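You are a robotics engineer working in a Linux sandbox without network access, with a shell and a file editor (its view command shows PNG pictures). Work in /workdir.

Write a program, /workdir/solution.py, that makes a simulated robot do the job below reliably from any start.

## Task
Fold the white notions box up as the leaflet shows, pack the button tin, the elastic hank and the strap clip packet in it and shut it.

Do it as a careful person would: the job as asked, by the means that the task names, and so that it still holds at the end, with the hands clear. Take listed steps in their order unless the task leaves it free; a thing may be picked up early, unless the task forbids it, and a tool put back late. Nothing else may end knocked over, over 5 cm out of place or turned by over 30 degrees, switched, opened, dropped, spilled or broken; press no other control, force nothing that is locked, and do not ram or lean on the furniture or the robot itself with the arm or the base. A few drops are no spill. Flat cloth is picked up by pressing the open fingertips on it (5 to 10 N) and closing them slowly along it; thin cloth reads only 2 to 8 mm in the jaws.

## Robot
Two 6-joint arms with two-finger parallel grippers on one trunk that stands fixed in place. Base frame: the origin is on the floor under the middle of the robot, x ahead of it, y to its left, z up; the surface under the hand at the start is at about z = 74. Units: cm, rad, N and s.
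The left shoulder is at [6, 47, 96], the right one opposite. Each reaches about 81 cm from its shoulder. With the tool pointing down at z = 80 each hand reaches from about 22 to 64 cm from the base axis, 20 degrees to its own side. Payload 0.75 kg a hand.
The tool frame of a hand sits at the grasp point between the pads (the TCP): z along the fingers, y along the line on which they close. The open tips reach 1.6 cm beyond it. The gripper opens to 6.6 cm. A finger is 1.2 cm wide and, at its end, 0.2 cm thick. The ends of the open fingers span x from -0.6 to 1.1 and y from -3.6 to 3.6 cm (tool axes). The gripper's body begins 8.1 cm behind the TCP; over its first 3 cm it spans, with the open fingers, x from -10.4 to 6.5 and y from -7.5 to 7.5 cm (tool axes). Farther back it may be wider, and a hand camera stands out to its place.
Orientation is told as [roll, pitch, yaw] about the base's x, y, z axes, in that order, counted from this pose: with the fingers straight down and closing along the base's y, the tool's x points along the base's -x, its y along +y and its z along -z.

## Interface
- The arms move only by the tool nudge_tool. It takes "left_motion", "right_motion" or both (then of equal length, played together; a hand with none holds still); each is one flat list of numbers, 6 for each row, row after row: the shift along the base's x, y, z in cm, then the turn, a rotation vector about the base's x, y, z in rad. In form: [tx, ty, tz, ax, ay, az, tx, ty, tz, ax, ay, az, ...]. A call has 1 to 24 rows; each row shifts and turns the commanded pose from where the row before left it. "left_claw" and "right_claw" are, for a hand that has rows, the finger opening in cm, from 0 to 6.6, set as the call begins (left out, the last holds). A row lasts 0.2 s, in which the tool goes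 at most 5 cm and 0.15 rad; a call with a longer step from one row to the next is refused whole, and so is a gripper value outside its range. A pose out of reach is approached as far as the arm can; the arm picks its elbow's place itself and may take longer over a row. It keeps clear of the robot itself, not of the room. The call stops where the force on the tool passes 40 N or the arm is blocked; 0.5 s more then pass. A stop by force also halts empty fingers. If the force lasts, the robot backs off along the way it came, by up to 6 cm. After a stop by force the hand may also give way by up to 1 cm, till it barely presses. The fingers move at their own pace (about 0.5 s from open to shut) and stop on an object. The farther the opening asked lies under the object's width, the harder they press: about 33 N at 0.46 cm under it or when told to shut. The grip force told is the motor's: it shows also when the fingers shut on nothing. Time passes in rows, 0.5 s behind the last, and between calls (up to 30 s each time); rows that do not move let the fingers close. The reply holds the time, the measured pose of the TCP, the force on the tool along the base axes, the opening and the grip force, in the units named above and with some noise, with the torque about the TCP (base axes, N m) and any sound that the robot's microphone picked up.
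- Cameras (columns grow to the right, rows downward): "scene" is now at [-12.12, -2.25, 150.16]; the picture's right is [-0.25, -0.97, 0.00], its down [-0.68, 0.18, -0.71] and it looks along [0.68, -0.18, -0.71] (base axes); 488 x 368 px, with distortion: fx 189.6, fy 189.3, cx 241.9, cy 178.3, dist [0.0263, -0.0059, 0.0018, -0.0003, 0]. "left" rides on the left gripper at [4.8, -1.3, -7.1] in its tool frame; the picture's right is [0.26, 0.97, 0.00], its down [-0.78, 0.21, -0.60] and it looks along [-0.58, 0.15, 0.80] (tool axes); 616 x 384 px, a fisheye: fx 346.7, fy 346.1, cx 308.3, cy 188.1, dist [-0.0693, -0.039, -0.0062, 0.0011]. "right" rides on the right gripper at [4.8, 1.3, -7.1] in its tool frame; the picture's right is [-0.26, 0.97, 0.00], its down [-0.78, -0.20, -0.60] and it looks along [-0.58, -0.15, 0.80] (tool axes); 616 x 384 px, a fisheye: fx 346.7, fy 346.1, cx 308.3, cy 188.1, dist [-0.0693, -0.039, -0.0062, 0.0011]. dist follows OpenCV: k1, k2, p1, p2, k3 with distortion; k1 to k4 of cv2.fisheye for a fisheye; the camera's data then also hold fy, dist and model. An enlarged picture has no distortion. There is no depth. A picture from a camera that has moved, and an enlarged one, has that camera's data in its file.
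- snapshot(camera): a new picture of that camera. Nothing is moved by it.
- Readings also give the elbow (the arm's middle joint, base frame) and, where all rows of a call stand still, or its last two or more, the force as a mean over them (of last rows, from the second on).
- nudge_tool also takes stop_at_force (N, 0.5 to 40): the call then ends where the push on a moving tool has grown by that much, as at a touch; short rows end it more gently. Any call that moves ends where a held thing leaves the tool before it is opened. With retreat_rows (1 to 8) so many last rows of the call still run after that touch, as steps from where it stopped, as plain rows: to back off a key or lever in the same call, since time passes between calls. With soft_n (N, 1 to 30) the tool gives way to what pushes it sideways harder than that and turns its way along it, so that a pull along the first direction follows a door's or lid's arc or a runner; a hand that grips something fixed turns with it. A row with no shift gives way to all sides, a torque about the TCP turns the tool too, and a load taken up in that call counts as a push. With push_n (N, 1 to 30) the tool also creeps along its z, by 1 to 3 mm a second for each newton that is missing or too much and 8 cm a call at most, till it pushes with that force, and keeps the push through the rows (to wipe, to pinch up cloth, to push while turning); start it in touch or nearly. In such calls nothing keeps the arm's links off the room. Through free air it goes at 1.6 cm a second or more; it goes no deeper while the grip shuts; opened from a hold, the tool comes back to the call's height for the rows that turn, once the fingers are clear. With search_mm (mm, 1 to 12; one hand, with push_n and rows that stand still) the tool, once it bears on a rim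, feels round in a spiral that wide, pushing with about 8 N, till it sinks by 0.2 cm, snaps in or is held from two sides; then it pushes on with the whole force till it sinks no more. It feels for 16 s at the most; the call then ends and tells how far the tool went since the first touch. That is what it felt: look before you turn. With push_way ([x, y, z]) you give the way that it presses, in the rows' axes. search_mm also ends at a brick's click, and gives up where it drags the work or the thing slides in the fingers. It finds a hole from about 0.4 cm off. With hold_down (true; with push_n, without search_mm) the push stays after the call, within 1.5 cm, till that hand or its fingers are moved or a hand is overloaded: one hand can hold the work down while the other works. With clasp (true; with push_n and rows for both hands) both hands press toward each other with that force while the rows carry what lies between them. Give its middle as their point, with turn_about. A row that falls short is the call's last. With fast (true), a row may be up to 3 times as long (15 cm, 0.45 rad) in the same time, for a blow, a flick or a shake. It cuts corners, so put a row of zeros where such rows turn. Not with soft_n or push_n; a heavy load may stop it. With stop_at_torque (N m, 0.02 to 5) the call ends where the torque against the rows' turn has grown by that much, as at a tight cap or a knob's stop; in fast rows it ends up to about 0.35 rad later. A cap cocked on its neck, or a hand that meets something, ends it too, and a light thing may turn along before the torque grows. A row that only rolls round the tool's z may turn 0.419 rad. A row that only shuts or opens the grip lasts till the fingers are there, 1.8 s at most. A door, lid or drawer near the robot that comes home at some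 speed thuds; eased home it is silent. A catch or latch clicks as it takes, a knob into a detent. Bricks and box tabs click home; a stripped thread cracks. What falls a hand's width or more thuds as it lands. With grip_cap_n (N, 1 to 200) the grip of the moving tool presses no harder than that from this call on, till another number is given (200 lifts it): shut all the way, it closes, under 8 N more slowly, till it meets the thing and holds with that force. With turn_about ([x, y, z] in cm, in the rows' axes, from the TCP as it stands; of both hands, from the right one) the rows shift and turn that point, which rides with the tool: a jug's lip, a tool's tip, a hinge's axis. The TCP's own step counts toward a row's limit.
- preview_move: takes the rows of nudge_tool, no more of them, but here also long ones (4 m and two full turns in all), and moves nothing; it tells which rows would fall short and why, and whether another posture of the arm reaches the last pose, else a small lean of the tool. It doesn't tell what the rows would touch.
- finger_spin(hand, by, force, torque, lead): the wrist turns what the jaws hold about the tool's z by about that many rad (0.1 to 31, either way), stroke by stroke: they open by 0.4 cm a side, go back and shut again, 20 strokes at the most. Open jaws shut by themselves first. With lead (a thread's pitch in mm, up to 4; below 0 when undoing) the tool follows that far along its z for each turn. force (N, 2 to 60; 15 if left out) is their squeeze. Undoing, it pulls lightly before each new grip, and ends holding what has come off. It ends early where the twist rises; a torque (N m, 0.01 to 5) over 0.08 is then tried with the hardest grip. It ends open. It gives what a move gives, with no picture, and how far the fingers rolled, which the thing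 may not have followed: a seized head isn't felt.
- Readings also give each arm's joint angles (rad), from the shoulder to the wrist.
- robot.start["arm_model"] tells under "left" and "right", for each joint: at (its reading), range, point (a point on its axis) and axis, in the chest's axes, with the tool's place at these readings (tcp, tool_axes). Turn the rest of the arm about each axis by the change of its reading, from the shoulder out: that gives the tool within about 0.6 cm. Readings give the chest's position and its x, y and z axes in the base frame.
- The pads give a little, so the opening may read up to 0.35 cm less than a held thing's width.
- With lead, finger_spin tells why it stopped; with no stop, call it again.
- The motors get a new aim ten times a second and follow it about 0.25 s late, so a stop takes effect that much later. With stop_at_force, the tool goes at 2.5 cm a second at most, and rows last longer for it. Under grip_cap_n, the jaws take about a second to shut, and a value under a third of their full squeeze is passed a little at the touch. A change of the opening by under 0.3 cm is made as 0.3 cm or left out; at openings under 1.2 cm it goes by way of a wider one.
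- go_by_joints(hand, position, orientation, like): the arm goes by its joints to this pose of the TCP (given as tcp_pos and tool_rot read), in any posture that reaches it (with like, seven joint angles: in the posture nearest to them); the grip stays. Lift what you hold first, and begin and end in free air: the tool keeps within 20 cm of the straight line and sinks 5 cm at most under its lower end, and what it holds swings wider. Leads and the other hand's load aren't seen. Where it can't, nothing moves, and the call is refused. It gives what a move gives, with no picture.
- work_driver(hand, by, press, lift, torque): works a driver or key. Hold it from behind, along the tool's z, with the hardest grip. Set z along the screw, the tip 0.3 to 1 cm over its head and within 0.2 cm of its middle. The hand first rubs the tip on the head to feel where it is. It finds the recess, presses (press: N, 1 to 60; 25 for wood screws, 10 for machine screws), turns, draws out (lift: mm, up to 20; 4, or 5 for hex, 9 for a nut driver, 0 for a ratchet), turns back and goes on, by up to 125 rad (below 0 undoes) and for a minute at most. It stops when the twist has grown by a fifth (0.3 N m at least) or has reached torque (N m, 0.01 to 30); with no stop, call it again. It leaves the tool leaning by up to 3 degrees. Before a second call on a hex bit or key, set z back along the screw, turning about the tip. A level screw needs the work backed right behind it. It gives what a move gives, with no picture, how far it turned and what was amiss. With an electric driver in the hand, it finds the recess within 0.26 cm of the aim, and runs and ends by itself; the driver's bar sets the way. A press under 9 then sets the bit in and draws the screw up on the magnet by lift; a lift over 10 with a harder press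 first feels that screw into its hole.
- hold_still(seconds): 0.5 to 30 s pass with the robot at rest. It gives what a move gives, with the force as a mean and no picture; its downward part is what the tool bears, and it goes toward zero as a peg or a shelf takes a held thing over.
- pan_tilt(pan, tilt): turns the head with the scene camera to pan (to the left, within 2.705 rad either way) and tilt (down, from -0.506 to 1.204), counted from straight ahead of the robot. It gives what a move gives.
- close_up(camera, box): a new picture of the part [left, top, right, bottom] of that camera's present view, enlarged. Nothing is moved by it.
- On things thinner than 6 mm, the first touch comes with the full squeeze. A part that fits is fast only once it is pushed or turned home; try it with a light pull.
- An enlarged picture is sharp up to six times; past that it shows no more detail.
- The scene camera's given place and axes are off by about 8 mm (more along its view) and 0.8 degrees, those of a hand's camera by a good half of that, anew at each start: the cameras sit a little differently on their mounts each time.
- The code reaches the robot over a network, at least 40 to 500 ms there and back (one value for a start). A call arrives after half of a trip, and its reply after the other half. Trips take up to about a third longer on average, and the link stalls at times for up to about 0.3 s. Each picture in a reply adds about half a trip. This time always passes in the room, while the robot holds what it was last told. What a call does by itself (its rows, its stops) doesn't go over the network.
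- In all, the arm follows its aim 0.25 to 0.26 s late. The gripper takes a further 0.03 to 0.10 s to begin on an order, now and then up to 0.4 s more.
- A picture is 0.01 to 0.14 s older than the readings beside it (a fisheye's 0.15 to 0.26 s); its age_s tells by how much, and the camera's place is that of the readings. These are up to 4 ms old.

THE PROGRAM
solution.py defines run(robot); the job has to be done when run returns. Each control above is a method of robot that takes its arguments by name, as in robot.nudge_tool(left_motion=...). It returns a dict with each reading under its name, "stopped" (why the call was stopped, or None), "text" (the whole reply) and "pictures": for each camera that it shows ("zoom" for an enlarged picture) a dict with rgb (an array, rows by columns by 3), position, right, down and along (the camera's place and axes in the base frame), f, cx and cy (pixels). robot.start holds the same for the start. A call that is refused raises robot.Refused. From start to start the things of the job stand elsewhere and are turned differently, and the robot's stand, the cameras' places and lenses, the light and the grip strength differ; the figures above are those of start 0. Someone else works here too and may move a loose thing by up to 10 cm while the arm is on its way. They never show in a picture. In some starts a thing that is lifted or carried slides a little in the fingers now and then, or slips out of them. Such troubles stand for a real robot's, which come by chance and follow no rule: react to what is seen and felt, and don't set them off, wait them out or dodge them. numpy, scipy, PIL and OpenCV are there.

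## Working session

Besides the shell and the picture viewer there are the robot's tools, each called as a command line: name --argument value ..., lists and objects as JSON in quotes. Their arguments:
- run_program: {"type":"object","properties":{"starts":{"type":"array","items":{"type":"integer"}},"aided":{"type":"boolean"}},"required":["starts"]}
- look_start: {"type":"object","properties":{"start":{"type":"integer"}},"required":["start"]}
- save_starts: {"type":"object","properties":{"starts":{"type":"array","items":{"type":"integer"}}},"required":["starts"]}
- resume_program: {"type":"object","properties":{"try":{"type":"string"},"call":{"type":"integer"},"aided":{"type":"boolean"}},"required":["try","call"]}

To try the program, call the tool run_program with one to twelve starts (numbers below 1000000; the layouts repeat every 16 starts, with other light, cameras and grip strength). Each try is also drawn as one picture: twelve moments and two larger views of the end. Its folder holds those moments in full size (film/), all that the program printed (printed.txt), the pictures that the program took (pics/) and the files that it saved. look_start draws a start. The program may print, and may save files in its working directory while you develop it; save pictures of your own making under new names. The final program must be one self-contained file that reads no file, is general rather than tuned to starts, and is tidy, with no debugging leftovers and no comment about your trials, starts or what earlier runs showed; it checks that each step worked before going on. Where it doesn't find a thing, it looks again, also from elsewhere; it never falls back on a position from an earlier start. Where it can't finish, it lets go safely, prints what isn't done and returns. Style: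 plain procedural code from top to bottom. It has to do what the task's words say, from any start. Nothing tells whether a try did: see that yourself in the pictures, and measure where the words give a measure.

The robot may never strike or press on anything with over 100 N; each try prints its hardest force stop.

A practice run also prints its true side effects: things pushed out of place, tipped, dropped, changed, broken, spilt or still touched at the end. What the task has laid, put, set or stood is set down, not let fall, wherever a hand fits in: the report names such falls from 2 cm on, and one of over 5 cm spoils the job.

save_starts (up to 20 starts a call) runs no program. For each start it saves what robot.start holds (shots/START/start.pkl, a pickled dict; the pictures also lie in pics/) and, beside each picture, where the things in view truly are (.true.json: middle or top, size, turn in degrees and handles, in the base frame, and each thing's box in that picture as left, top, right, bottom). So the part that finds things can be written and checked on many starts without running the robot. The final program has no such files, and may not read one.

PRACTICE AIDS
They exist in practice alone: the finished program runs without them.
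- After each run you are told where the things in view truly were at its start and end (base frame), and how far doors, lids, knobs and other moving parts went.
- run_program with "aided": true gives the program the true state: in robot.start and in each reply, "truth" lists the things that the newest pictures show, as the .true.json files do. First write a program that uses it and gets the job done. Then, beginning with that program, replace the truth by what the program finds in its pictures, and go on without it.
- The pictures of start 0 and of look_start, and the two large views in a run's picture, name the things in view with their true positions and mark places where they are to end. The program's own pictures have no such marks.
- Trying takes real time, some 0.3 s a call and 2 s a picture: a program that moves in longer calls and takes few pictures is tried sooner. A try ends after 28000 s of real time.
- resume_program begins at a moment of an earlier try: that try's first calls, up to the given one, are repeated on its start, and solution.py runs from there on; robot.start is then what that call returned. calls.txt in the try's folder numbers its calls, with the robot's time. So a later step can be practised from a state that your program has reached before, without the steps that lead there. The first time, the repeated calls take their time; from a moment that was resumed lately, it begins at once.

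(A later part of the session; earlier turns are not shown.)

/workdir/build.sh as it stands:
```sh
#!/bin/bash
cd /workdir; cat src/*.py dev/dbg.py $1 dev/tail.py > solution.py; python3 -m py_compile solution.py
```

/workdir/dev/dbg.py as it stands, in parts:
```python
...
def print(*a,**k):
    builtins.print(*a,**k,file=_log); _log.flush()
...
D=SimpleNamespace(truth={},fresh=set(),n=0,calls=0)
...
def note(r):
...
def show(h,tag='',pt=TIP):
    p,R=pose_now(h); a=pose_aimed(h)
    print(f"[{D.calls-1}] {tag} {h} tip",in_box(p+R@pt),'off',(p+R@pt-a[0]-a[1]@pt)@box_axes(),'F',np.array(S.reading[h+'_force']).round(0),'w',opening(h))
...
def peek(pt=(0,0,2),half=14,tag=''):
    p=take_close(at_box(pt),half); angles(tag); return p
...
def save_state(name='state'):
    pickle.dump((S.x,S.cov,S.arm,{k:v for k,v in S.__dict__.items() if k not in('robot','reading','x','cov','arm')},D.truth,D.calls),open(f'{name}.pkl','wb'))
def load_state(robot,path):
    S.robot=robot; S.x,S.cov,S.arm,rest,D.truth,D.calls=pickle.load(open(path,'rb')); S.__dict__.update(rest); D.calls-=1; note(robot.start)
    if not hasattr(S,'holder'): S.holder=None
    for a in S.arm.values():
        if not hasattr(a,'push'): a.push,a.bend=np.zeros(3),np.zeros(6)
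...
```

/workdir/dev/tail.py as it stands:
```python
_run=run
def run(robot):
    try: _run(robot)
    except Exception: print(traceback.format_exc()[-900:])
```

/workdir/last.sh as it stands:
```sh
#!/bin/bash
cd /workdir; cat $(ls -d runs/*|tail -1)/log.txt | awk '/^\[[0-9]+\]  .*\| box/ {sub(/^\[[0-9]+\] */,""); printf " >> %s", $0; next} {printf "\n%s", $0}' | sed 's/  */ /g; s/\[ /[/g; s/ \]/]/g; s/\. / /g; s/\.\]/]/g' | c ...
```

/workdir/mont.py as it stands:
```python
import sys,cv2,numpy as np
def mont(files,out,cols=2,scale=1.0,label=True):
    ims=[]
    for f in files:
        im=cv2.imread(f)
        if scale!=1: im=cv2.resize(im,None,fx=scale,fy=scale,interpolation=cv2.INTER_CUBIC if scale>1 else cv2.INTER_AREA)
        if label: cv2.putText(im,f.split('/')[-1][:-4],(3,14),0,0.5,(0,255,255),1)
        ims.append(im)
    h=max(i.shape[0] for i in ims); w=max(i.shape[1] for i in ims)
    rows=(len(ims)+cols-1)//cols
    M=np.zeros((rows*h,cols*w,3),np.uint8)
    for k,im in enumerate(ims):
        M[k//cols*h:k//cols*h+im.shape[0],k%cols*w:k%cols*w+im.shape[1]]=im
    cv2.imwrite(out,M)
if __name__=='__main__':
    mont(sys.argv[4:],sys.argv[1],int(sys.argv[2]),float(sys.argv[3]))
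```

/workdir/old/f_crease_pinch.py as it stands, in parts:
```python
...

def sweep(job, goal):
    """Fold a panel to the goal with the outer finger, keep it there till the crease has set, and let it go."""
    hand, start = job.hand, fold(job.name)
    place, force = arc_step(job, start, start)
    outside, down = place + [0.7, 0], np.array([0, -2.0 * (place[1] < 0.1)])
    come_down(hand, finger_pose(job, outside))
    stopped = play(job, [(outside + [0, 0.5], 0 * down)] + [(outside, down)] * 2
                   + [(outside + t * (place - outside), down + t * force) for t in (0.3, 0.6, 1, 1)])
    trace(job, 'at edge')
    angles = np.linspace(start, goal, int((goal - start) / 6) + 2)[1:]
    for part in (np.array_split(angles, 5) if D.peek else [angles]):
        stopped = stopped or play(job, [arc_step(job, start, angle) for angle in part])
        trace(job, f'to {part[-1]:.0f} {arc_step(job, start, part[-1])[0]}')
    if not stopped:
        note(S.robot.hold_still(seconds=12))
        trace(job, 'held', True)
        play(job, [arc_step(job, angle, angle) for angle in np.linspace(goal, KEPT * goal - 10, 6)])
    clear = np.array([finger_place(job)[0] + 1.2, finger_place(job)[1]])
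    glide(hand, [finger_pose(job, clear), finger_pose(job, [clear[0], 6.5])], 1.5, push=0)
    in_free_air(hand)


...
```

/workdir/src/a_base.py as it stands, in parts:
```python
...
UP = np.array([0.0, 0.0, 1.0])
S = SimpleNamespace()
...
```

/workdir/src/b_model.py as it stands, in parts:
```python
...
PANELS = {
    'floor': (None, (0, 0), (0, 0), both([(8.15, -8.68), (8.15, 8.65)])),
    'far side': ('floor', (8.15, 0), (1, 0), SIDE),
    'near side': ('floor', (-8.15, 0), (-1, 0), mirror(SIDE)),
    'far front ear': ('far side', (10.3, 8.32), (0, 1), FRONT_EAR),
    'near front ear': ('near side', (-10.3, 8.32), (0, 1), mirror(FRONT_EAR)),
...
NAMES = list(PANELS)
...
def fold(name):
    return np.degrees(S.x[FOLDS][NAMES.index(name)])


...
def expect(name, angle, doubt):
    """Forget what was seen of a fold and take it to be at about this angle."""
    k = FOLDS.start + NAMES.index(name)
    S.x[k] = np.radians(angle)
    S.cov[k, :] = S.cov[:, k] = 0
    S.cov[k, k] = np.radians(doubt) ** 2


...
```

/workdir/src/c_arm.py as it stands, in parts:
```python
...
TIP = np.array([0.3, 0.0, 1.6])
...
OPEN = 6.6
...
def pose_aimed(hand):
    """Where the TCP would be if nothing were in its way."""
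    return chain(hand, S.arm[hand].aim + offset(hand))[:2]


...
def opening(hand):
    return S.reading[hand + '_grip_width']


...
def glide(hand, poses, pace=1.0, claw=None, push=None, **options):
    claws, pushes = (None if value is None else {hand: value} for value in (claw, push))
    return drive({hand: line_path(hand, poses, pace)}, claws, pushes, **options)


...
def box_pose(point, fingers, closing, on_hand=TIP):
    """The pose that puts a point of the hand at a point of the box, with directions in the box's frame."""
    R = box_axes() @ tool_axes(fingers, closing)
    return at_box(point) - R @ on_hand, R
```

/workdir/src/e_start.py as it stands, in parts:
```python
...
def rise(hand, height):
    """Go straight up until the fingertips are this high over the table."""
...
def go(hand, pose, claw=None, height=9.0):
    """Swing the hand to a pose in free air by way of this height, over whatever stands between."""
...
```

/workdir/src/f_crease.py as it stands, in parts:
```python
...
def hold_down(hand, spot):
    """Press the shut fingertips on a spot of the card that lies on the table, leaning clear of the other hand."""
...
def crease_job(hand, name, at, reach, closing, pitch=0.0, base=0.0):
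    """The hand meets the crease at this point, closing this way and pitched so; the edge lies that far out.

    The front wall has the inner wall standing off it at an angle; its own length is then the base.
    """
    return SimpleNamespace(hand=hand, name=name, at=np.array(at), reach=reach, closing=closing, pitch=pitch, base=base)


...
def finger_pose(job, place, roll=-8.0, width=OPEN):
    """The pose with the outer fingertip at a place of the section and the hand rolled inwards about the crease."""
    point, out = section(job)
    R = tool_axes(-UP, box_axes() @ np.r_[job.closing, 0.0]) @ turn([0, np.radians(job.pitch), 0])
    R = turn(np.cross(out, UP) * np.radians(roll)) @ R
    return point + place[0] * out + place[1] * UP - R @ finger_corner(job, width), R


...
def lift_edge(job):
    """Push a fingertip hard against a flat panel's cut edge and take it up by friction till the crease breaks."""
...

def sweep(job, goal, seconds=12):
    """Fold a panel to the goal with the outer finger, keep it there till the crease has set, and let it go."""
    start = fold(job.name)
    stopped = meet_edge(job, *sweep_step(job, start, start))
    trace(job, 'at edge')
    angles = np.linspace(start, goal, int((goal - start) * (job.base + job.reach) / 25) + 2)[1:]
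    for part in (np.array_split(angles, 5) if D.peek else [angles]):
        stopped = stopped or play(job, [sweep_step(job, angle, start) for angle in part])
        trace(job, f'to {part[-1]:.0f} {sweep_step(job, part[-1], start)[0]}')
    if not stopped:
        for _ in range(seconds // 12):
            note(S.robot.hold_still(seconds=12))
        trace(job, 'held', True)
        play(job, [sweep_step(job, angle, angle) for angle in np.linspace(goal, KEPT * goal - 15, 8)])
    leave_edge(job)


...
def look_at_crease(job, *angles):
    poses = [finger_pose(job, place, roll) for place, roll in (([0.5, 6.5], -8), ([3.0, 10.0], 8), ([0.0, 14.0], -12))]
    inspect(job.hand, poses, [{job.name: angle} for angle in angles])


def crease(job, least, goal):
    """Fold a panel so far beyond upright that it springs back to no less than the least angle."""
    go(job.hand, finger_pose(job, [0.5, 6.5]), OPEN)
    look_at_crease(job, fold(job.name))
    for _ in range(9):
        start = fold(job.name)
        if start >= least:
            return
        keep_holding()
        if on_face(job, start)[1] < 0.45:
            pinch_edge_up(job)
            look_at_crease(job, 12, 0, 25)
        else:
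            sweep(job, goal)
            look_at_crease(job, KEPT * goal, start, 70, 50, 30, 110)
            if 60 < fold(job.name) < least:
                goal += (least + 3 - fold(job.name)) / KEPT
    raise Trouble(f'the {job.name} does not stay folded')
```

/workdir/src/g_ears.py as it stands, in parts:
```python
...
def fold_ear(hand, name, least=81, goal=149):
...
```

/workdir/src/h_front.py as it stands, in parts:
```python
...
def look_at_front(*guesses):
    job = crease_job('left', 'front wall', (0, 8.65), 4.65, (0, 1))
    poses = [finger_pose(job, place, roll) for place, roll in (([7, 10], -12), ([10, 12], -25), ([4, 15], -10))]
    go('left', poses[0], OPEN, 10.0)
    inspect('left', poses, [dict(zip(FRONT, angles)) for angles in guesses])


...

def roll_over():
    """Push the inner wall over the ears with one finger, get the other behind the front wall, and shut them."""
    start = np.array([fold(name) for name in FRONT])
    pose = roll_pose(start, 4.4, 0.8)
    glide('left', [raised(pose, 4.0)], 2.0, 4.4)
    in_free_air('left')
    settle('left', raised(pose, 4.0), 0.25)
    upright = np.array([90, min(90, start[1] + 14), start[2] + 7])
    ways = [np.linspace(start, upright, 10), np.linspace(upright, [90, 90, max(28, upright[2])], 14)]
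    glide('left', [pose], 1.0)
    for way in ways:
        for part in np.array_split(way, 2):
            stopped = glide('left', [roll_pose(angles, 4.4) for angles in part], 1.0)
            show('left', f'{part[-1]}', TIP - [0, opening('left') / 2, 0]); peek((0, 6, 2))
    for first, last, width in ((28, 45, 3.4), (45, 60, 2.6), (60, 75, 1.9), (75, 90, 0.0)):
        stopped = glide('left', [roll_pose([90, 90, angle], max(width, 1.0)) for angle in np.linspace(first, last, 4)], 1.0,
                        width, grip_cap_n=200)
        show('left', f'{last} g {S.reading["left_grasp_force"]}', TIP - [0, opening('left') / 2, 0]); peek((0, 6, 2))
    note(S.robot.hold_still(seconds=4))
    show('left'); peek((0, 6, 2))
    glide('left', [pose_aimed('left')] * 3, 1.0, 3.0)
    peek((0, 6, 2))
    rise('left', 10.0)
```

```bash
cd /workdir && python3 - <<'E'
s=open('src/f_crease.py').read()
s=s.replace("def sweep(job, goal, seconds=12):","def sweep(job, goal):")
s=s.replace("""        for _ in range(seconds // 12):
            note(S.robot.hold_still(seconds=12))
""","""        note(S.robot.hold_still(seconds=12))
""")
s=s.replace("""            sweep(job, goal)
            look_at_crease""","""            sweep(job, goal)
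            for ear in (name for name in NAMES if PANELS[name][0] == job.name):
                expect(ear, -12, 12)
            look_at_crease""")
open('src/f_crease.py','w').write(s)
E
cat > dev/e26.py <<'E'
def run(robot):
    load_state(robot,'/workdir/runs/030_start10/state.pkl')
    global trace
    _t=trace
    trace=lambda job,tag,pk=False: _t(job,tag,pk) if pk else None
    hold_down('right',(0,-4))
    for name,x,goal in (('near side',-8.15,146),('far side',8.15,157)):
        crease(crease_job('left',name,(x,4),4.2,(-1,0),16),86,goal)
    save_state(); print('saved at',D.calls-1)
    for n in ('near front ear','far front ear'): fold_ear('left',n)
    hold_down('left',(0,4))
    for n in ('near back ear','far back ear'): fold_ear('right',n)
    hold_down('right',(0,-4))
    save_state('state2'); print('saved at',D.calls-1)
E
./build.sh dev/e26.py
```

```text
(no output)
```

resume_program --try "030_start10" --call 45 --aided true

```text
start 10: the program ran to its end; ended at 385 s after 157 calls; force stops 0; side effects: notions box is still touched; picture: runs/052_start10/film.png
truly, at the start (base frame, cm): white notions box middle [40.4, 8.5, 74.1], turned 180.0 degrees; button tin middle [33.7, 36.0, 75.0], turned -88.0 degrees; white notions box inside top [40.4, 8.3, 74.3], turned 180.0 degrees; elastic hank middle [44.0, 38.2, 74.9], turned -96.0 degrees; strap clip packet middle [42.7, -33.1, 75.0], turned -77.0 degrees; white notions box inner wall middle [40.4, 24.2, 74.1], turned to 0.0 degrees (shut 90.0, open 0.0); white notions box wall top middle [40.4, 21.8, 74.1], turned to -0.0 degrees (shut 90.0, open 0.0); white notions box front wall middle [40.4, 19.3, 74.1], turned to -0.0 degrees (shut 90.0, open 0.0); white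 notions box right front ear middle [30.1, 19.5, 74.1], turned to -0.0 degrees (shut 90.0, open 0.0); white notions box left front ear middle [50.7, 19.5, 74.1], turned to -0.0 degrees (shut 90.0, open 0.0); white notions box right back ear middle [30.1, -2.3, 74.1], turned to 0.0 degrees (shut 90.0, open 0.0); white notions box right side middle [30.1, 8.5, 74.1], turned to 0.0 degrees (shut 90.0, open 0.0); white notions box right lid wing middle [31.0, -12.9, 74.1], turned to 0.0 degrees (shut 90.0, open 0.0); white notions box back wall middle [40.4, -2.4, 74.1], turned to -0.0 degrees (shut 90.0, open 0.0); white notions box lid middle [40.4, -12.7, 74.1], turned to 0.0 degrees (shut 90.0, open 0.0); white notions box left side middle [50.7, 8.4, 74.1], turned to 0.0 degrees (shut 90.0, open 0.0)
truly, at the end (base frame, cm): white notions box middle [38.2, 3.4, 74.1], turned -179.0 degrees; button tin middle [33.7, 36.0, 75.0], turned -88.0 degrees; white notions box inside top [38.2, 3.2, 74.3], turned -179.0 degrees; elastic hank middle [44.0, 38.2, 74.9], turned -96.0 degrees; strap clip packet middle [42.7, -33.1, 75.0], turned -77.0 degrees; white notions box back wall middle [38.4, -7.4, 74.1], turned to 0.2 degrees (shut 90.0, open 0.0); white notions box left back ear middle [44.4, -4.9, 76.6], turned to 89.2 degrees (shut 90.0, open 0.0); white notions box right back ear middle [32.3, -5.2, 76.6], turned to 85.3 degrees (shut 90.0, open 0.0); white notions box left side middle [46.7, 3.5, 76.3], turned to 81.8 degrees (shut 90.0, open 0.0); white notions box right side middle [29.8, 3.3, 76.3], turned to 81.7 degrees (shut 90.0, open 0.0); white notions box left front ear middle [43.9, 11.9, 76.7], turned to 87.7 degrees (shut 90.0, open 0.0); white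 notions box right front ear middle [32.3, 11.9, 76.7], turned to 83.9 degrees (shut 90.0, open 0.0); white notions box front wall middle [38.0, 14.2, 74.2], turned to 0.0 degrees (shut 90.0, open 0.0); white notions box lid middle [38.5, -17.7, 74.2], turned to -0.2 degrees (shut 90.0, open 0.0); white notions box wall top middle [38.0, 16.7, 74.2], turned to -0.0 degrees (shut 90.0, open 0.0); white notions box left lid wing middle [47.9, -17.9, 74.2], turned to 0.1 degrees (shut 90.0, open 0.0)
truly, parts that move: white notions box inner wall turns from 90 (shut) to 0 (open) degrees: 0 at the start, 0 to 0 on the way, -0 at the end; white notions box wall top turns from 90 (shut) to 0 (open) degrees: -0 at the start, -0 to -0 on the way, -0 at the end; white notions box front wall turns from 90 (shut) to 0 (open) degrees: -0 at the start, -0 to 0.4 on the way, 0 at the end; white notions box right front ear turns from 90 (shut) to 0 (open) degrees: -0 at the start, -64.5 to 141.1 on the way, 83.9 at the end; white notions box left front ear turns from 90 (shut) to 0 (open) degrees: -0 at the start, -28.9 to 147.4 on the way, 87.7 at the end; white notions box right back ear turns from 90 (shut) to 0 (open) degrees: 0 at the start, -64.5 to 143.4 on the way, 85.3 at the end; white notions box right side turns from 90 (shut) to 0 (open) degrees: 0 at the start, 0 to 156.2 on the way, 81.7 at the end; white notions box right lid wing turns from 90 (shut) to 0 (open) degrees: 0 at the start, 0 to 0.1 on the way, 0.1 at the end
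```

```bash
cd /workdir && ./last.sh 230
```

```text
[53] fit left share 1.00 n 168 sur 1.0 place [38.23 3.7] -0.6 >> true | box [38.3, 3.5] 0 
[65] fit left share 1.00 n 168 sur 0.4 place [38.37 3.69] -0.5 NS=11 >> true NS=11 | box [38.3, 3.4] 0 
[69] held tip [-2.83 2.11] in (-9.36,3.06) w 6.6 g 0.0 F [-7 3 10] H [2 1 22] >> NS=144 NFE=-23 NBE=-23 | box [38.5, 3.3] -1 
[74] fit left share 0.97 n 156 sur 0.7 place [38.55 3.59] -1.1 NS=85 NFE=-9 NBE=-12 >> true NS=86 NFE=-10 NBE=-10 | box [38.5, 3.3] -1 
[78] held tip [-2.96 1.49] in (-9.50,2.43) w 6.6 g 0.0 F [-7 5 9] H [2 2 22] >> NS=156 NFE=-64 NBE=-64 | box [38.5, 3.3] -1 
[83] POOR FIT left share 1.00 n 100 shows False t 1.2
[83] fit left share 1.00 n 100 sur 0.7 place [38.77 3.58] -1.1 NS=95 NFE=-12 NBE=-12 >> true NS=93 NFE=-36 NBE=-36 | box [38.5, 3.3] -1 
[85] POOR FIT left share 0.76 n 71 shows False t 1.1
[87] fit scene share 0.92 n 318 sur 2.7 place [38.57 3.44] -0.9 NS=94 NFE=-36 NBE=-35 >> true NS=93 NFE=-36 NBE=-36 | box [38.5, 3.3] -1 
[87] fit left share 1.00 n 104 sur 1.9 place [38.61 3.42] -0.9 NS=95 NFE=-36 NBE=-35 >> true NS=93 NFE=-36 NBE=-36 | box [38.5, 3.3] -1 
[91] fit left share 0.99 n 181 sur 0.6 place [38.68 3.45] -1.1 NS=94 NFE=-36 NBE=-35 >> true NS=93 NFE=-36 NBE=-36 | box [38.5, 3.3] -1 
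[102] fit left share 0.99 n 175 sur 0.6 place [38.61 3.45] -0.8 FS=3 NS=93 NFE=-36 NBE=-35 >> true FS=3 NS=93 NFE=-36 NBE=-36 | box [38.5, 3.3] -1 
[114] fit left share 1.00 n 172 sur 0.6 place [38.41 3.48] -0.0 FS=14 NS=93 NFE=-36 NBE=-35 >> true FS=14 NS=93 NFE=-36 NBE=-36 | box [38.3, 3.3] 0 
[118] held tip [-2.37 1.68] in (-8.92,2.51) w 6.6 g 0.1 F [4 -0 15] H [1 2 23] >> FS=147 NS=93 FFE=-29 NFE=-36 FBE=-29 NBE=-36 | box [38.2, 3.3] 1 
[123] fit left share 0.97 n 155 sur 0.8 place [38.05 3.4] -0.1 FS=88 NS=93 FFE=-13 NFE=-36 FBE=-12 NBE=-35 >> true FS=87 NS=93 FFE=-13 NFE=-36 FBE=-13 NBE=-36 | box [38.2, 3.3] 1 
saved at 123
[127] fit left share 0.92 n 352 sur 1.2 place [38.19 3.64] -0.1 FS=88 NS=95 FFE=-13 NFE=-36 FBE=-13 NBE=-35 >> true FS=87 NS=93 FFE=-13 NFE=-36 FBE=-13 NBE=-36 | box [38.2, 3.3] 1 
[134] held FS=87 NS=81 FFE=-13 NFE=141 FBE=-13 NBE=-36 | box [38.2, 3.3] 1 
[139] POOR FIT left share 0.81 n 178 shows False t 1.3
[139] fit left share 0.81 n 178 sur 0.5 place [38.31 3.64] -0.0 FS=87 NS=95 FFE=-13 NFE=88 FBE=-12 NBE=-35 >> true FS=87 NS=81 FFE=-13 NFE=84 FBE=-13 NBE=-36 | box [38.2, 3.3] 1 
[141] POOR FIT left share 0.83 n 219 shows False t 1.3
[141] fit left share 0.83 n 219 sur 1.1 place [38.37 3.69] 0.1 FS=87 NS=94 FFE=-13 NFE=88 FBE=-12 NBE=-35 >> true FS=87 NS=81 FFE=-13 NFE=84 FBE=-13 NBE=-36 | box [38.2, 3.3] 1 
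[143] fit left share 0.80 n 163 sur 1.2 place [38.29 3.71] 0.1 FS=87 NS=94 FFE=-13 NFE=85 FBE=-13 NBE=-35 >> true FS=87 NS=81 FFE=-13 NFE=84 FBE=-13 NBE=-36 | box [38.2, 3.3] 1 
[146] fit left share 0.98 n 268 sur 0.6 place [38.37 3.6] -0.1 FS=87 NS=94 FFE=-13 NFE=85 FBE=-13 NBE=-35 >> true FS=87 NS=81 FFE=-13 NFE=84 FBE=-13 NBE=-36 | box [38.2, 3.3] 1 
[152] held FS=86 NS=81 FFE=147 NFE=84 FBE=-13 NBE=-35 | box [38.2, 3.3] 0 
[157] fit left share 0.94 n 113 sur 2.0 place [38.26 3.59] -0.1 FS=83 NS=94 FFE=88 NFE=85 FBE=-13 NBE=-35 >> true FS=82 NS=81 FFE=88 NFE=84 FBE=-13 NBE=-35 | box [38.2, 3.3] 0 
[168] fit right share 0.82 n 200 sur 3.5 place [38.32 3.43] -0.2 FS=82 NS=82 FFE=89 NFE=85 FBE=-13 NBE=-36 >> true FS=82 NS=81 FFE=88 NFE=84 FBE=-13? NBE=-35 | box [38.2, 3.3] 0 
[175] held FS=82 NS=84 FFE=88 NFE=84 FBE=-13 NBE=143 | box [38.2, 3.4] 0 
[180] fit right share 0.95 n 172 sur 0.5 place [38.36 3.53] 0.2 FS=82 NS=82 FFE=88 NFE=85 FBE=-13 NBE=87 >> true FS=82 NS=82 FFE=88 NFE=84 FBE=-13 NBE=85 | box [38.2, 3.4] 0 
[183] fit right share 0.88 n 159 sur 0.8 place [38.47 3.66] 0.0 FS=82 NS=81 FFE=89 NFE=85 FBE=-13 NBE=87 >> true FS=82 NS=82 FFE=88 NFE=84 FBE=-13 NBE=85? | box [38.2, 3.4] 0 
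[189] held FS=86 NS=82 FFE=88 NFE=84 FBE=149 NBE=85 | box [38.2, 3.4] 1 
[194] fit right share 0.96 n 113 sur 0.7 place [38.46 3.67] 0.4 FS=81 NS=81 FFE=89 NFE=84 FBE=90 NBE=87 >> true FS=82 NS=82 FFE=88 NFE=84 FBE=89 NBE=85 | box [38.3, 3.4] 1 
saved at 202
```

```bash
cd /workdir && cat > dev/e27.py <<'E'
def run(robot):
    load_state(robot,'/workdir/runs/052_start10/state2.pkl')
    global trace
    _t=trace
    trace=lambda job,tag,pk=False: _t(job,tag,pk) if pk else None
    for name,x,goals in (('near side',-8.15,(95,105)),('far side',8.15,(100,110))):
        job=crease_job('left',name,(x,4),4.2,(-1,0),16)
        go(job.hand, finger_pose(job, [0.5, 6.5]), OPEN); look_at_crease(job,fold(job.name))
        for goal in goals:
            sweep(job,goal); look_at_crease(job,88)
    save_state(); print('saved at',D.calls-1)
E
./build.sh dev/e27.py
```

```text
(no output)
```

resume_program --try "052_start10" --call 202 --aided true

```text
start 10: the program ran to its end; ended at 487 s after 46 calls; force stops 0; side effects: notions box is still touched; picture: runs/053_start10/film.png
truly, at the start (base frame, cm): white notions box middle [40.4, 8.5, 74.1], turned 180.0 degrees; button tin middle [33.7, 36.0, 75.0], turned -88.0 degrees; white notions box inside top [40.4, 8.3, 74.3], turned 180.0 degrees; elastic hank middle [44.0, 38.2, 74.9], turned -96.0 degrees; strap clip packet middle [42.7, -33.1, 75.0], turned -77.0 degrees; white notions box inner wall middle [40.4, 24.2, 74.1], turned to 0.0 degrees (shut 90.0, open 0.0); white notions box wall top middle [40.4, 21.8, 74.1], turned to -0.0 degrees (shut 90.0, open 0.0); white notions box front wall middle [40.4, 19.3, 74.1], turned to -0.0 degrees (shut 90.0, open 0.0); white notions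 box right front ear middle [30.1, 19.5, 74.1], turned to -0.0 degrees (shut 90.0, open 0.0); white notions box left front ear middle [50.7, 19.5, 74.1], turned to -0.0 degrees (shut 90.0, open 0.0); white notions box right back ear middle [30.1, -2.3, 74.1], turned to 0.0 degrees (shut 90.0, open 0.0); white notions box right side middle [30.1, 8.5, 74.1], turned to 0.0 degrees (shut 90.0, open 0.0); white notions box right lid wing middle [31.0, -12.9, 74.1], turned to 0.0 degrees (shut 90.0, open 0.0); white notions box back wall middle [40.4, -2.4, 74.1], turned to -0.0 degrees (shut 90.0, open 0.0); white notions box lid middle [40.4, -12.7, 74.1], turned to 0.0 degrees (shut 90.0, open 0.0); white notions box left side middle [50.7, 8.4, 74.1], turned to 0.0 degrees (shut 90.0, open 0.0)
truly, at the end (base frame, cm): white notions box middle [37.6, 3.4, 74.1], turned -177.0 degrees; button tin middle [33.7, 36.0, 75.0], turned -88.0 degrees; white notions box inside top [37.6, 3.2, 74.3], turned -177.0 degrees; elastic hank middle [44.0, 38.2, 74.9], turned -96.0 degrees; strap clip packet middle [42.7, -33.1, 75.0], turned -77.0 degrees; white notions box back wall middle [38.3, -7.4, 74.2], turned to 0.4 degrees (shut 90.0, open 0.0); white notions box left back ear middle [43.9, -4.6, 76.4], turned to 89.1 degrees (shut 90.0, open 0.0); white notions box right back ear middle [32.5, -5.4, 76.2], turned to 85.2 degrees (shut 90.0, open 0.0); white notions box left front ear middle [42.6, 12.2, 76.4], turned to 87.7 degrees (shut 90.0, open 0.0); white notions box left side middle [45.8, 3.9, 76.3], turned to 87.7 degrees (shut 90.0, open 0.0); white notions box right side middle [29.6, 2.9, 76.3], turned to 92.1 degrees (shut 90.0, open 0.0); white notions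 box front wall middle [37.0, 14.2, 74.2], turned to 0.2 degrees (shut 90.0, open 0.0); white notions box right front ear middle [31.7, 11.7, 76.2], turned to 83.8 degrees (shut 90.0, open 0.0); white notions box wall top middle [36.8, 16.7, 74.2], turned to -0.0 degrees (shut 90.0, open 0.0); white notions box inner wall middle [36.7, 19.2, 74.2], turned to -0.0 degrees (shut 90.0, open 0.0); white notions box lid middle [38.9, -17.7, 74.2], turned to -0.4 degrees (shut 90.0, open 0.0)
truly, parts that move: white notions box inner wall turns from 90 (shut) to 0 (open) degrees: 0 at the start, 0 to 0 on the way, -0 at the end; white notions box wall top turns from 90 (shut) to 0 (open) degrees: -0 at the start, -0 to -0 on the way, -0 at the end; white notions box front wall turns from 90 (shut) to 0 (open) degrees: -0 at the start, -0 to 0.4 on the way, 0.2 at the end; white notions box right front ear turns from 90 (shut) to 0 (open) degrees: -0 at the start, -64.5 to 141.1 on the way, 83.8 at the end; white notions box left front ear turns from 90 (shut) to 0 (open) degrees: -0 at the start, -28.9 to 147.4 on the way, 87.7 at the end; white notions box right back ear turns from 90 (shut) to 0 (open) degrees: 0 at the start, -64.5 to 143.4 on the way, 85.2 at the end; white notions box right side turns from 90 (shut) to 0 (open) degrees: 0 at the start, 0 to 156.2 on the way, 92.1 at the end; white notions box right lid wing turns from 90 (shut) to 0 (open) degrees: 0 at the start, 0 to 0.1 on the way, 0.1 at the end
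```

```bash
cd /workdir && ./last.sh 230
```

```text
[206] fit left share 0.95 n 146 sur 0.6 place [38.25 3.71] 0.3 FS=81 NS=81 FFE=89 NFE=84 FBE=90 NBE=87 >> true FS=82 NS=82 FFE=88 NFE=84 FBE=89 NBE=85 | box [38.2, 3.4] 1 
[211] held tip [-0.08 3.31] in (-6.61,4.22) w 6.6 g 0.3 F [-9 5 4] H [2 2 22] >> FS=82 NS=92 FFE=88 NFE=84 FBE=89 NBE=85 | box [38.2, 3.4] 1 
[216] fit left share 0.86 n 133 sur 0.3 place [38.33 3.65] 0.4 FS=80 NS=92 FFE=89 NFE=84 FBE=90 NBE=87 >> true FS=82 NS=92 FFE=88 NFE=84 FBE=89 NBE=85 | box [38.2, 3.3] 1 
[220] held tip [-0.1 3.05] in (-6.64,3.95) w 6.6 g 0.6 F [-9 7 5] H [3 1 21] >> FS=82 NS=92 FFE=88 NFE=84 FBE=89 NBE=85 | box [38.3, 3.3] 1 
[225] fit left share 0.88 n 129 sur 0.5 place [38.46 3.51] 0.1 FS=80 NS=92 FFE=89 NFE=84 FBE=90 NBE=87 >> true FS=82 NS=92 FFE=88 NFE=84 FBE=89 NBE=85 | box [38.3, 3.3] 1 
[230] fit left share 0.94 n 188 sur 0.5 place [38.53 3.49] 0.3 FS=82 NS=92 FFE=88 NFE=83 FBE=90 NBE=87 >> true FS=82 NS=92 FFE=88 NFE=84 FBE=89 NBE=85 | box [38.3, 3.3] 1 
[234] held tip [-0.36 3.23] in (-6.89,4.17) w 6.6 g 0.1 F [8 -2 -4] H [1 0 23] >> FS=92 NS=92 FFE=88 NFE=84 FBE=89 NBE=85 | box [38.1, 3.3] 1 
[239] fit left share 0.91 n 174 sur 0.8 place [38.19 3.52] 0.9 FS=88 NS=92 FFE=87 NFE=84 FBE=90 NBE=87 >> true FS=88 NS=92 FFE=88 NFE=84 FBE=89 NBE=85 | box [38.1, 3.3] 1 
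[243] held tip [-0.64 3.17] in (-7.18,4.11) w 6.6 g 0.2 F [12 -3 -4] H [-1 -1 24] >> FS=92 NS=92 FFE=88 NFE=84 FBE=89 NBE=85 | box [37.6, 3.4] 3 
[248] fit left share 0.94 n 176 sur 1.2 place [37.74 3.63] 3.0 FS=88 NS=92 FFE=87 NFE=84 FBE=90 NBE=87 >> true FS=88 NS=92 FFE=88 NFE=84 FBE=89 NBE=85 | box [37.6, 3.4] 3 
saved at 248
```

```bash
cd /workdir && cat > dev/e28.py <<'E'
def run(robot):
    load_state(robot,'/workdir/runs/053_start10/state.pkl')
    D.only=('FW','WT','IW','FS','NS','FFE','NFE')
    look_at_front((0,0,0))
    job=crease_job('left','wall top',(0,12.95),4.65,(0,1))
    go('left',finger_pose(job,[5.2,5.0]),OPEN)
    lift_edge(job)
    look_at_front((0,22,0),(0,0,0),(12,0,0),(0,0,22))
    save_state(); print('saved at',D.calls-1)
    sweep(crease_job('left','front wall',(0,8.65),4.65,(0,1),0,4.3),92)
    look_at_front((50,25,0),(30,40,0),(0,22,0))
    save_state('state2'); print('saved at',D.calls-1)
    roll_over()
    look_at_front((90,90,90),(55,50,50))
    save_state('state3'); print('saved at',D.calls-1)
E
./build.sh dev/e28.py
```

```text
(no output)
```

resume_program --try "053_start10" --call 248 --aided true

```text
start 10: the program ran to its end; ended at 565 s after 52 calls; force stops 0; side effects: none; picture: runs/054_start10/film.png
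truly, at the start (base frame, cm): white notions box middle [40.4, 8.5, 74.1], turned 180.0 degrees; button tin middle [33.7, 36.0, 75.0], turned -88.0 degrees; white notions box inside top [40.4, 8.3, 74.3], turned 180.0 degrees; elastic hank middle [44.0, 38.2, 74.9], turned -96.0 degrees; strap clip packet middle [42.7, -33.1, 75.0], turned -77.0 degrees; white notions box inner wall middle [40.4, 24.2, 74.1], turned to 0.0 degrees (shut 90.0, open 0.0); white notions box wall top middle [40.4, 21.8, 74.1], turned to -0.0 degrees (shut 90.0, open 0.0); white notions box front wall middle [40.4, 19.3, 74.1], turned to -0.0 degrees (shut 90.0, open 0.0); white notions box right front ear middle [30.1, 19.5, 74.1], turned to -0.0 degrees (shut 90.0, open 0.0); white notions box left front ear middle [50.7, 19.5, 74.1], turned to -0.0 degrees (shut 90.0, open 0.0); white notions box right back ear middle [30.1, -2.3, 74.1], turned to 0.0 degrees (shut 90.0, open 0.0); white notions box right side middle [30.1, 8.5, 74.1], turned to 0.0 degrees (shut 90.0, open 0.0); white notions box right lid wing middle [31.0, -12.9, 74.1], turned to 0.0 degrees (shut 90.0, open 0.0); white notions box back wall middle [40.4, -2.4, 74.1], turned to -0.0 degrees (shut 90.0, open 0.0); white notions box lid middle [40.4, -12.7, 74.1], turned to 0.0 degrees (shut 90.0, open 0.0); white notions box left side middle [50.7, 8.4, 74.1], turned to 0.0 degrees (shut 90.0, open 0.0)
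truly, at the end (base frame, cm): white notions box middle [37.6, 4.1, 74.1], turned -176.0 degrees; button tin middle [33.7, 36.0, 75.0], turned -88.0 degrees; white notions box inside top [37.6, 3.9, 74.3], turned -176.0 degrees; elastic hank middle [44.0, 38.2, 74.9], turned -96.0 degrees; strap clip packet middle [42.7, -33.1, 75.0], turned -77.0 degrees; white notions box back wall middle [38.3, -6.7, 74.1], turned to -0.0 degrees (shut 90.0, open 0.0); white notions box left back ear middle [43.9, -3.9, 76.4], turned to 88.8 degrees (shut 90.0, open 0.0); white notions box right back ear middle [32.4, -4.8, 76.3], turned to 85.0 degrees (shut 90.0, open 0.0); white notions box inner wall middle [36.9, 13.5, 79.5], turned to 35.7 degrees (shut 90.0, open 0.0); white notions box wall top middle [36.8, 15.3, 77.9], turned to 54.8 degrees (shut 90.0, open 0.0); white notions box left side middle [45.8, 4.6, 76.3], turned to 87.7 degrees (shut 90.0, open 0.0); white notions box right side middle [29.4, 3.6, 76.3], turned to 90.3 degrees (shut 90.0, open 0.0); white notions box front wall middle [36.9, 14.1, 75.9], turned to 52.4 degrees (shut 90.0, open 0.0); white notions box left front ear middle [42.5, 12.9, 76.4], turned to 87.9 degrees (shut 90.0, open 0.0); white notions box right front ear middle [31.6, 12.2, 76.3], turned to 87.4 degrees (shut 90.0, open 0.0); white notions box lid middle [38.9, -17.0, 74.1], turned to 0.0 degrees (shut 90.0, open 0.0)
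truly, parts that move: white notions box inner wall turns from 90 (shut) to 0 (open) degrees: 0 at the start, -0.1 to 65 on the way, 35.7 at the end; white notions box wall top turns from 90 (shut) to 0 (open) degrees: -0 at the start, -0.1 to 98 on the way, 54.8 at the end; white notions box front wall turns from 90 (shut) to 0 (open) degrees: -0 at the start, -0.1 to 90.6 on the way, 52.4 at the end; white notions box right front ear turns from 90 (shut) to 0 (open) degrees: -0 at the start, -0 to 90.5 on the way, 87.4 at the end; white notions box left front ear turns from 90 (shut) to 0 (open) degrees: -0 at the start, -0 to 90.5 on the way, 87.9 at the end; white notions box right back ear turns from 90 (shut) to 0 (open) degrees: 0 at the start, 0 to 85.3 on the way, 85 at the end; white notions box right side turns from 90 (shut) to 0 (open) degrees: 0 at the start, 0 to 92.1 on the way, 90.3 at the end; white notions box right lid wing turns from 90 (shut) to 0 (open) degrees: 0 at the start, 0 to 0 on the way, 0 at the end
```

```bash
cd /workdir && ./last.sh 230
```

```text
[252] fit left share 0.97 n 171 sur 1.1 place [37.79 3.8] 3.2 FS=88 NS=92 FFE=89 NFE=85 FBE=91 NBE=87 WT=-3 IW=4 >> true FS=88 NS=92 FFE=88 NFE=84 | box [37.6, 3.4] 3 
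[256] at edge tip [4.56 -0.1] in (-2.00,0.64) w 6.6 g 0.3 F [-10 17 10] H [-0 -1 25]
[257] to 52 [2.98 3.72] tip [3.01 3.44] in (-3.39,1.81) w 6.6 g 0.6 F [-8 18 8] H [-1 -1 24]
[262] fit left share 0.98 n 169 sur 0.4 place [37.69 3.74] 2.8 FS=88 NS=92 FFE=89 NFE=85 FBE=91 NBE=87 WT=14 >> true FS=88 NS=92 FFE=88 NFE=84 WT=12 | box [37.6, 3.4] 3 
saved at 262
[264] at edge tip [8.54 -0.07] in (2.00,0.86) w 6.6 g 0.1 F [-8 12 7] H [-2 -1 25]
[266] to 92 [-1.95 7.51] tip [-2.01 7.48] in (-8.13,9.96) w 6.6 g 0.0 F [-9 9 2] H [-1 -0 23]
[267] held tip [-2.09 7.44] in (-8.21,9.91) w 6.6 g 0.1 F [-5 7 2] H [-0 -0 24] >> FS=88 NS=89 FFE=90 NFE=90 FW=91 WT=26 IW=8 | box [37.7, 3.3] 3 
[274] fit left share 0.89 n 153 sur 0.8 place [37.77 3.69] 2.8 FS=88 NS=92 FFE=89 NFE=86 FBE=91 NBE=87 FW=52 WT=18 >> true FS=88 NS=89 FFE=88 NFE=86 FW=52 WT=14 IW=3 | box [37.7, 3.3] 3 
saved at 274
[277] [68.72 23.96 1.91] left tip [-0.02 10.5 7.65] off [-0.02 0.21 0.01] F [-7 6 1] w 4.39 >> FS=88 NS=88 FFE=88 NFE=88 FW=71 WT=15 IW=3 | box [37.7, 3.3] 3 
[279] [90 31.74 5.8] left tip [0.1 7.08 7.36] off [0.1 0.22 0.04] F [-8 7 2] w 4.37 >> FS=88 NS=88 FFE=90 NFE=90 FW=91 WT=24 IW=7 | box [37.7, 3.3] 3 
[281] [90 58.63 16.05] left tip [0.1 5.64 5.9] off [0.1 0.16 0.25] F [-7 6 5] w 4.39 >> FS=88 NS=88 FFE=90 NFE=90 FW=91 WT=53 IW=13 | box [37.7, 3.3] 3 
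[283] [90 90 28] left tip [0.18 5.11 3.78] off [0.18 -0.24 0.54] F [-5 4 5] w 4.44 >> FS=89 NS=89 FFE=90 NFE=90 FW=90 WT=91 IW=12 | box [37.7, 3.3] 3 
[285] 45 g 1.0 left tip [0.18 5.47 3.23] off [0.18 -0.33 0.7] F [-6 5 8] w 3.48 >> FS=90 NS=90 FFE=90 NFE=90 FW=88 WT=98 IW=19 | box [37.7, 3.3] 3 
 STOP stopped in row 3 (left hand): the held thing left the tool; the commanded pose is now the measured one
[287] 60 g 5.0 left tip [0.2 6.25 2.89] off [0 0 -0] F [2 -1 3] w 2.5 >> FS=90 NS=90 FFE=90 NFE=90 FW=88 WT=98 IW=36 | box [37.7, 3.3] 3 
 STOP stopped in row 3 (left hand): the held thing left the tool; the commanded pose is now the measured one
[289] 75 g 1.5 left tip [0.43 6.44 2.5] off [0 -0 -0] F [2 -2 1] w 2.07 >> FS=90 NS=90 FFE=90 NFE=90 FW=88 WT=97 IW=52 | box [37.9, 3.1] 3 
[291] 90 g 27.7 left tip [0.36 6.9 2.41] off [0.36 -0.61 0.83] F [8 -10 1] w 1.62 >> FS=90 NS=90 FFE=90 NFE=90 FW=88 WT=95 IW=64 | box [37.8, 3.2] 3 
[293] left tip [0.33 7.8 2.39] off [0.33 -0.52 0.81] F [6 -7 2] w 1.61 >> FS=90 NS=90 FFE=90 NFE=90 FW=88 WT=94 IW=65 | box [37.8, 3.3] 3 >> FS=90 NS=90 FFE=90 NFE=90 FW=88 WT=94 IW=57 | box [37.8, 3.3] 3 
[300] fit left share 1.00 n 67 sur 2.2 place [37.79 4.23] 3.4 FS=88 NS=92 FFE=89 NFE=87 FBE=91 NBE=87 FW=53 WT=47 IW=43 >> true FS=88 NS=90 FFE=88 NFE=87 FW=52 WT=55 IW=36 | box [37.6, 4.1] 4 
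saved at 300
```

```bash
cd /workdir && ls runs/054_start10/pics | tail -22; cd runs/054_start10/pics; python3 /workdir/mont.py /workdir/tmp/m.png 3 0.75 $(ls *zoom.png | tail -7 | head -6)
```

```text
324_zoom.json
324_zoom.png
326_zoom.json
326_zoom.png
328_zoom.json
328_zoom.png
330_zoom.json
330_zoom.png
332_zoom.json
332_zoom.png
334_zoom.json
334_zoom.png
336_zoom.json
336_zoom.png
338_zoom.json
338_zoom.png
340_zoom.json
340_zoom.png
342_zoom.json
342_zoom.png
346_left.json
346_left.png
```

View /workdir/tmp/m.png

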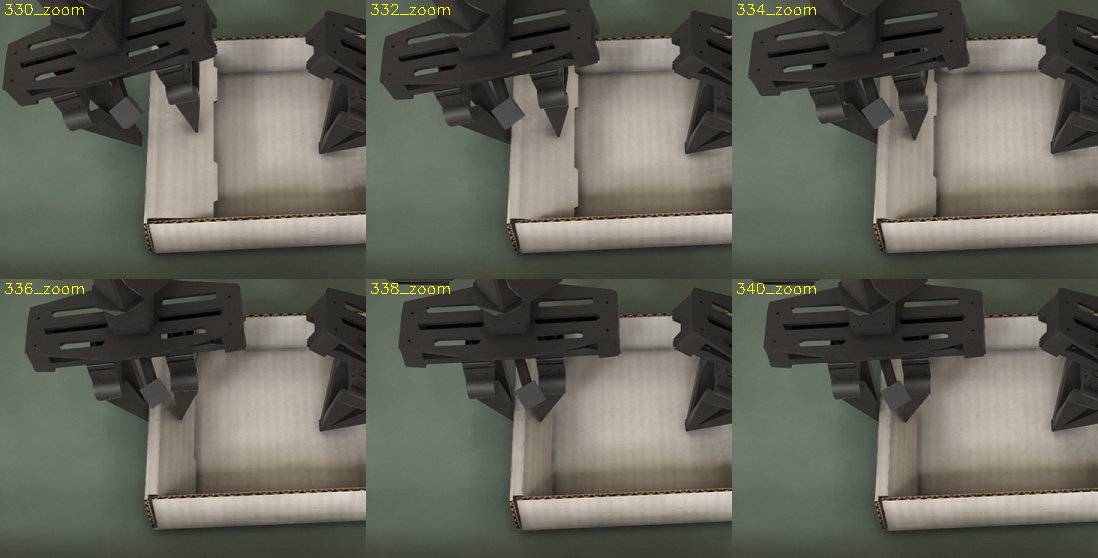

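```bash
cd /workdir && python3 - <<'E'
s=open('src/h_front.py').read()
i=s.index("    for first, last, width in")
s=s[:i]+'''    for width, heights, press in ((3.5, (3.4, 2.8, 2.3), 9), (2.6, (2.0, 1.6, 1.2, 0.8, 0.8), 7), (0.0, [0.8] * 8, 0)):
        stopped = glide('left', [astride(max(width, 1.0), height) for height in heights], 1.0, width, -press * UP, grip_cap_n=200)
        show('left', f'{width} g {S.reading["left_grasp_force"]}', TIP - [0, opening('left') / 2, 0]); peek((0, 6, 2))
    note(S.robot.hold_still(seconds=4))
    show('left'); peek((0, 6, 2))
    glide('left', [pose_aimed('left')] * 3, 1.0, 3.0)
    peek((0, 6, 2))
    rise('left', 10.0)
'''
s=s.replace('''def roll_over():''','''def astride(width, height, x=0.0):
    """The pose with the outer finger against the upright front wall."""
    return box_pose([x, 8.8 - width / 2, height], -UP, [0, 1, 0])


def roll_over():''')
open('src/h_front.py','w').write(s)
E
cat > dev/e29.py <<'E'
def run(robot):
    load_state(robot,'/workdir/runs/054_start10/state2.pkl')
    D.only=('FW','WT','IW','FS','NS','FFE','NFE')
    roll_over()
    look_at_front((90,90,90),(55,50,50))
    save_state('state'); print('saved at',D.calls-1)
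E
./build.sh dev/e29.py
```

```text
(no output)
```

resume_program --try "054_start10" --call 274 --aided true

```text
start 10: the program ran to its end; ended at 571 s after 30 calls; force stops 0; side effects: notions box is still touched; picture: runs/055_start10/film.png
truly, at the start (base frame, cm): white notions box middle [40.4, 8.5, 74.1], turned 180.0 degrees; button tin middle [33.7, 36.0, 75.0], turned -88.0 degrees; white notions box inside top [40.4, 8.3, 74.3], turned 180.0 degrees; elastic hank middle [44.0, 38.2, 74.9], turned -96.0 degrees; strap clip packet middle [42.7, -33.1, 75.0], turned -77.0 degrees; white notions box inner wall middle [40.4, 24.2, 74.1], turned to 0.0 degrees (shut 90.0, open 0.0); white notions box wall top middle [40.4, 21.8, 74.1], turned to -0.0 degrees (shut 90.0, open 0.0); white notions box front wall middle [40.4, 19.3, 74.1], turned to -0.0 degrees (shut 90.0, open 0.0); white notions box right front ear middle [30.1, 19.5, 74.1], turned to -0.0 degrees (shut 90.0, open 0.0); white notions box left front ear middle [50.7, 19.5, 74.1], turned to -0.0 degrees (shut 90.0, open 0.0); white notions box right back ear middle [30.1, -2.3, 74.1], turned to 0.0 degrees (shut 90.0, open 0.0); white notions box right side middle [30.1, 8.5, 74.1], turned to 0.0 degrees (shut 90.0, open 0.0); white notions box right lid wing middle [31.0, -12.9, 74.1], turned to 0.0 degrees (shut 90.0, open 0.0); white notions box back wall middle [40.4, -2.4, 74.1], turned to -0.0 degrees (shut 90.0, open 0.0); white notions box lid middle [40.4, -12.7, 74.1], turned to 0.0 degrees (shut 90.0, open 0.0); white notions box left side middle [50.7, 8.4, 74.1], turned to 0.0 degrees (shut 90.0, open 0.0)
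truly, at the end (base frame, cm): white notions box middle [37.8, 3.4, 74.1], turned -177.0 degrees; button tin middle [33.7, 36.0, 75.0], turned -88.0 degrees; white notions box inside top [37.9, 3.2, 74.3], turned -177.0 degrees; elastic hank middle [44.0, 38.2, 74.9], turned -96.0 degrees; strap clip packet middle [42.7, -33.1, 75.0], turned -77.0 degrees; white notions box back wall middle [38.4, -7.4, 74.1], turned to 0.0 degrees (shut 90.0, open 0.0); white notions box left back ear middle [44.0, -4.6, 76.4], turned to 88.9 degrees (shut 90.0, open 0.0); white notions box right back ear middle [32.6, -5.4, 76.3], turned to 85.1 degrees (shut 90.0, open 0.0); white notions box left side middle [46.0, 3.8, 76.3], turned to 88.5 degrees (shut 90.0, open 0.0); white notions box right side middle [29.7, 3.0, 76.3], turned to 90.2 degrees (shut 90.0, open 0.0); white notions box wall top middle [37.4, 11.7, 78.5], turned to 75.9 degrees (shut 90.0, open 0.0); white notions box inner wall middle [37.4, 11.4, 76.5], turned to 102.9 degrees (shut 90.0, open 0.0); white notions box front wall middle [37.4, 12.1, 76.3], turned to 89.5 degrees (shut 90.0, open 0.0); white notions box left front ear middle [42.9, 12.0, 76.4], turned to 89.5 degrees (shut 90.0, open 0.0); white notions box right front ear middle [32.0, 11.5, 76.3], turned to 89.6 degrees (shut 90.0, open 0.0); white notions box lid middle [39.0, -17.7, 74.1], turned to -0.0 degrees (shut 90.0, open 0.0)
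truly, parts that move: white notions box inner wall turns from 90 (shut) to 0 (open) degrees: 0 at the start, -0.1 to 109.4 on the way, 102.9 at the end; white notions box wall top turns from 90 (shut) to 0 (open) degrees: -0 at the start, -0.1 to 97.6 on the way, 75.9 at the end; white notions box front wall turns from 90 (shut) to 0 (open) degrees: -0 at the start, -0.1 to 90.6 on the way, 89.5 at the end; white notions box right front ear turns from 90 (shut) to 0 (open) degrees: -0 at the start, -0 to 90.1 on the way, 89.6 at the end; white notions box left front ear turns from 90 (shut) to 0 (open) degrees: -0 at the start, -0 to 90.1 on the way, 89.5 at the end; white notions box right back ear turns from 90 (shut) to 0 (open) degrees: 0 at the start, 0 to 85.2 on the way, 85.1 at the end; white notions box right side turns from 90 (shut) to 0 (open) degrees: 0 at the start, 0 to 92.1 on the way, 90.2 at the end; white notions box right lid wing turns from 90 (shut) to 0 (open) degrees: 0 at the start, 0 to 0 on the way, 0 at the end
```

```bash
cd /workdir && ./last.sh 230
```

```text
[277] [68.72 23.96 1.91] left tip [-0.01 10.47 7.61] off [-0.01 0.18 -0.03] F [-7 5 1] w 4.39 >> FS=88 NS=88 FFE=88 NFE=88 FW=71 WT=15 IW=3 | box [37.7, 3.3] 3 
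[279] [90 31.74 5.8] left tip [0.13 7.12 7.32] off [0.13 0.26 -0] F [-9 8 3] w 4.38 >> FS=88 NS=88 FFE=90 NFE=90 FW=91 WT=24 IW=7 | box [37.7, 3.3] 3 
[281] [90 58.63 16.05] left tip [0.13 5.66 5.9] off [0.13 0.18 0.25] F [-7 7 5] w 4.39 >> FS=88 NS=88 FFE=90 NFE=90 FW=91 WT=53 IW=13 | box [37.7, 3.3] 3 
[283] [90 90 28] left tip [0.15 5.25 3.63] off [0.15 -0.11 0.39] F [-8 6 6] w 4.41 >> FS=90 NS=90 FFE=90 NFE=90 FW=91 WT=93 IW=13 | box [37.7, 3.3] 3 
[285] 3.5 g 0.7 left tip [-0.21 5.57 1.76] off [-0.21 0.29 -0.54] F [0 -2 6] w 3.54 >> FS=90 NS=90 FFE=90 NFE=90 FW=88 WT=98 IW=43 | box [37.7, 3.3] 3 
 STOP stopped in row 4 (left hand): the held thing left the tool; the commanded pose is now the measured one
[287] 2.6 g 1.4 left tip [-0.37 6.23 0.93] off [-0 -0 -0] F [2 -1 1] w 2.5 >> FS=90 NS=90 FFE=90 NFE=90 FW=88 WT=97 IW=59 | box [37.7, 3.4] 3 
[289] 0.0 g 27.9 left tip [-0.11 7.81 1.11] off [-0.11 -0.08 0.31] F [8 -9 -2] w 0.82 >> FS=89 NS=90 FFE=90 NFE=90 FW=90 WT=71 IW=109 | box [37.9, 3.4] 3 
[291] left tip [-0.13 8.27 1.1] off [-0.13 -0.03 0.3] F [3 -3 -2] w 0.82 >> FS=89 NS=90 FFE=90 NFE=90 FW=90 WT=71 IW=109 | box [37.8, 3.4] 3 >> FS=88 NS=90 FFE=90 NFE=90 FW=90 WT=74 IW=104 | box [37.8, 3.4] 3 
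[298] POOR FIT left share 0.94 n 63 shows False t 0.9
[298] fit left share 0.94 n 63 sur 0.4 place [37.96 3.72] 2.6 FS=88 NS=92 FFE=89 NFE=86 FBE=91 NBE=87 FW=89 WT=86 IW=90 >> true FS=88 NS=90 FFE=90 NFE=90 FW=90 WT=75 IW=103 | box [37.8, 3.4] 3 
[300] POOR FIT left share 0.97 n 98 shows False t 1.2
[300] fit left share 0.97 n 98 sur 1.1 place [37.93 3.75] 2.8 FS=88 NS=92 FFE=89 NFE=86 FBE=91 NBE=87 FW=88 WT=91 IW=90 >> true FS=88 NS=90 FFE=90 NFE=90 FW=90 WT=76 IW=103 | box [37.8, 3.4] 3 
[302] POOR FIT left share 0.78 n 49 shows False t 1.1
[304] POOR FIT scene share 0.73 n 277 shows True t 1.4
[304] fit scene share 0.73 n 277 sur 0.5 place [37.93 3.65] 2.7 FS=88 NS=92 FFE=89 NFE=86 FBE=91 NBE=86 FW=93 WT=101 IW=95 >> true FS=88 NS=90 FFE=90 NFE=90 FW=90 WT=76 IW=103 | box [37.8, 3.4] 3 
[304] POOR FIT left share 0.83 n 49 shows False t 1.2
[304] fit left share 0.83 n 49 sur 1.2 place [37.94 3.66] 2.7 FS=88 NS=92 FFE=89 NFE=86 FBE=91 NBE=86 FW=84 WT=87 IW=90 >> true FS=88 NS=90 FFE=90 NFE=90 FW=90 WT=76 IW=103 | box [37.8, 3.4] 3 
Traceback (most recent call last):
 File "solution.py", line 1379, in run
 try: _run(robot)
 ~~~~^^^^^^^
 File "solution.py", line 1375, in run
 look_at_front((90,90,90),(55,50,50))
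 ~~~~~~~~~~~~~^^^^^^^^^^^^^^^^^^^^^^^
 File "solution.py", line 1234, in look_at_front
 inspect('left', poses, [dict(zip(FRONT, angles)) for angles in guesses])
 ~~~~~~~^^^^^^^^^^^^^^^^^^^^^^^^^^^^^^^^^^^^^^^^^^^^^^^^^^^^^^^^^^^^^^^^^
 File "solution.py", line 1143, in inspect
 raise Trouble(f'the {" and ".join(guesses[0])} is not to be seen')
<run_path>.Trouble: the front wall and wall top and inner wall is not to be seen
```

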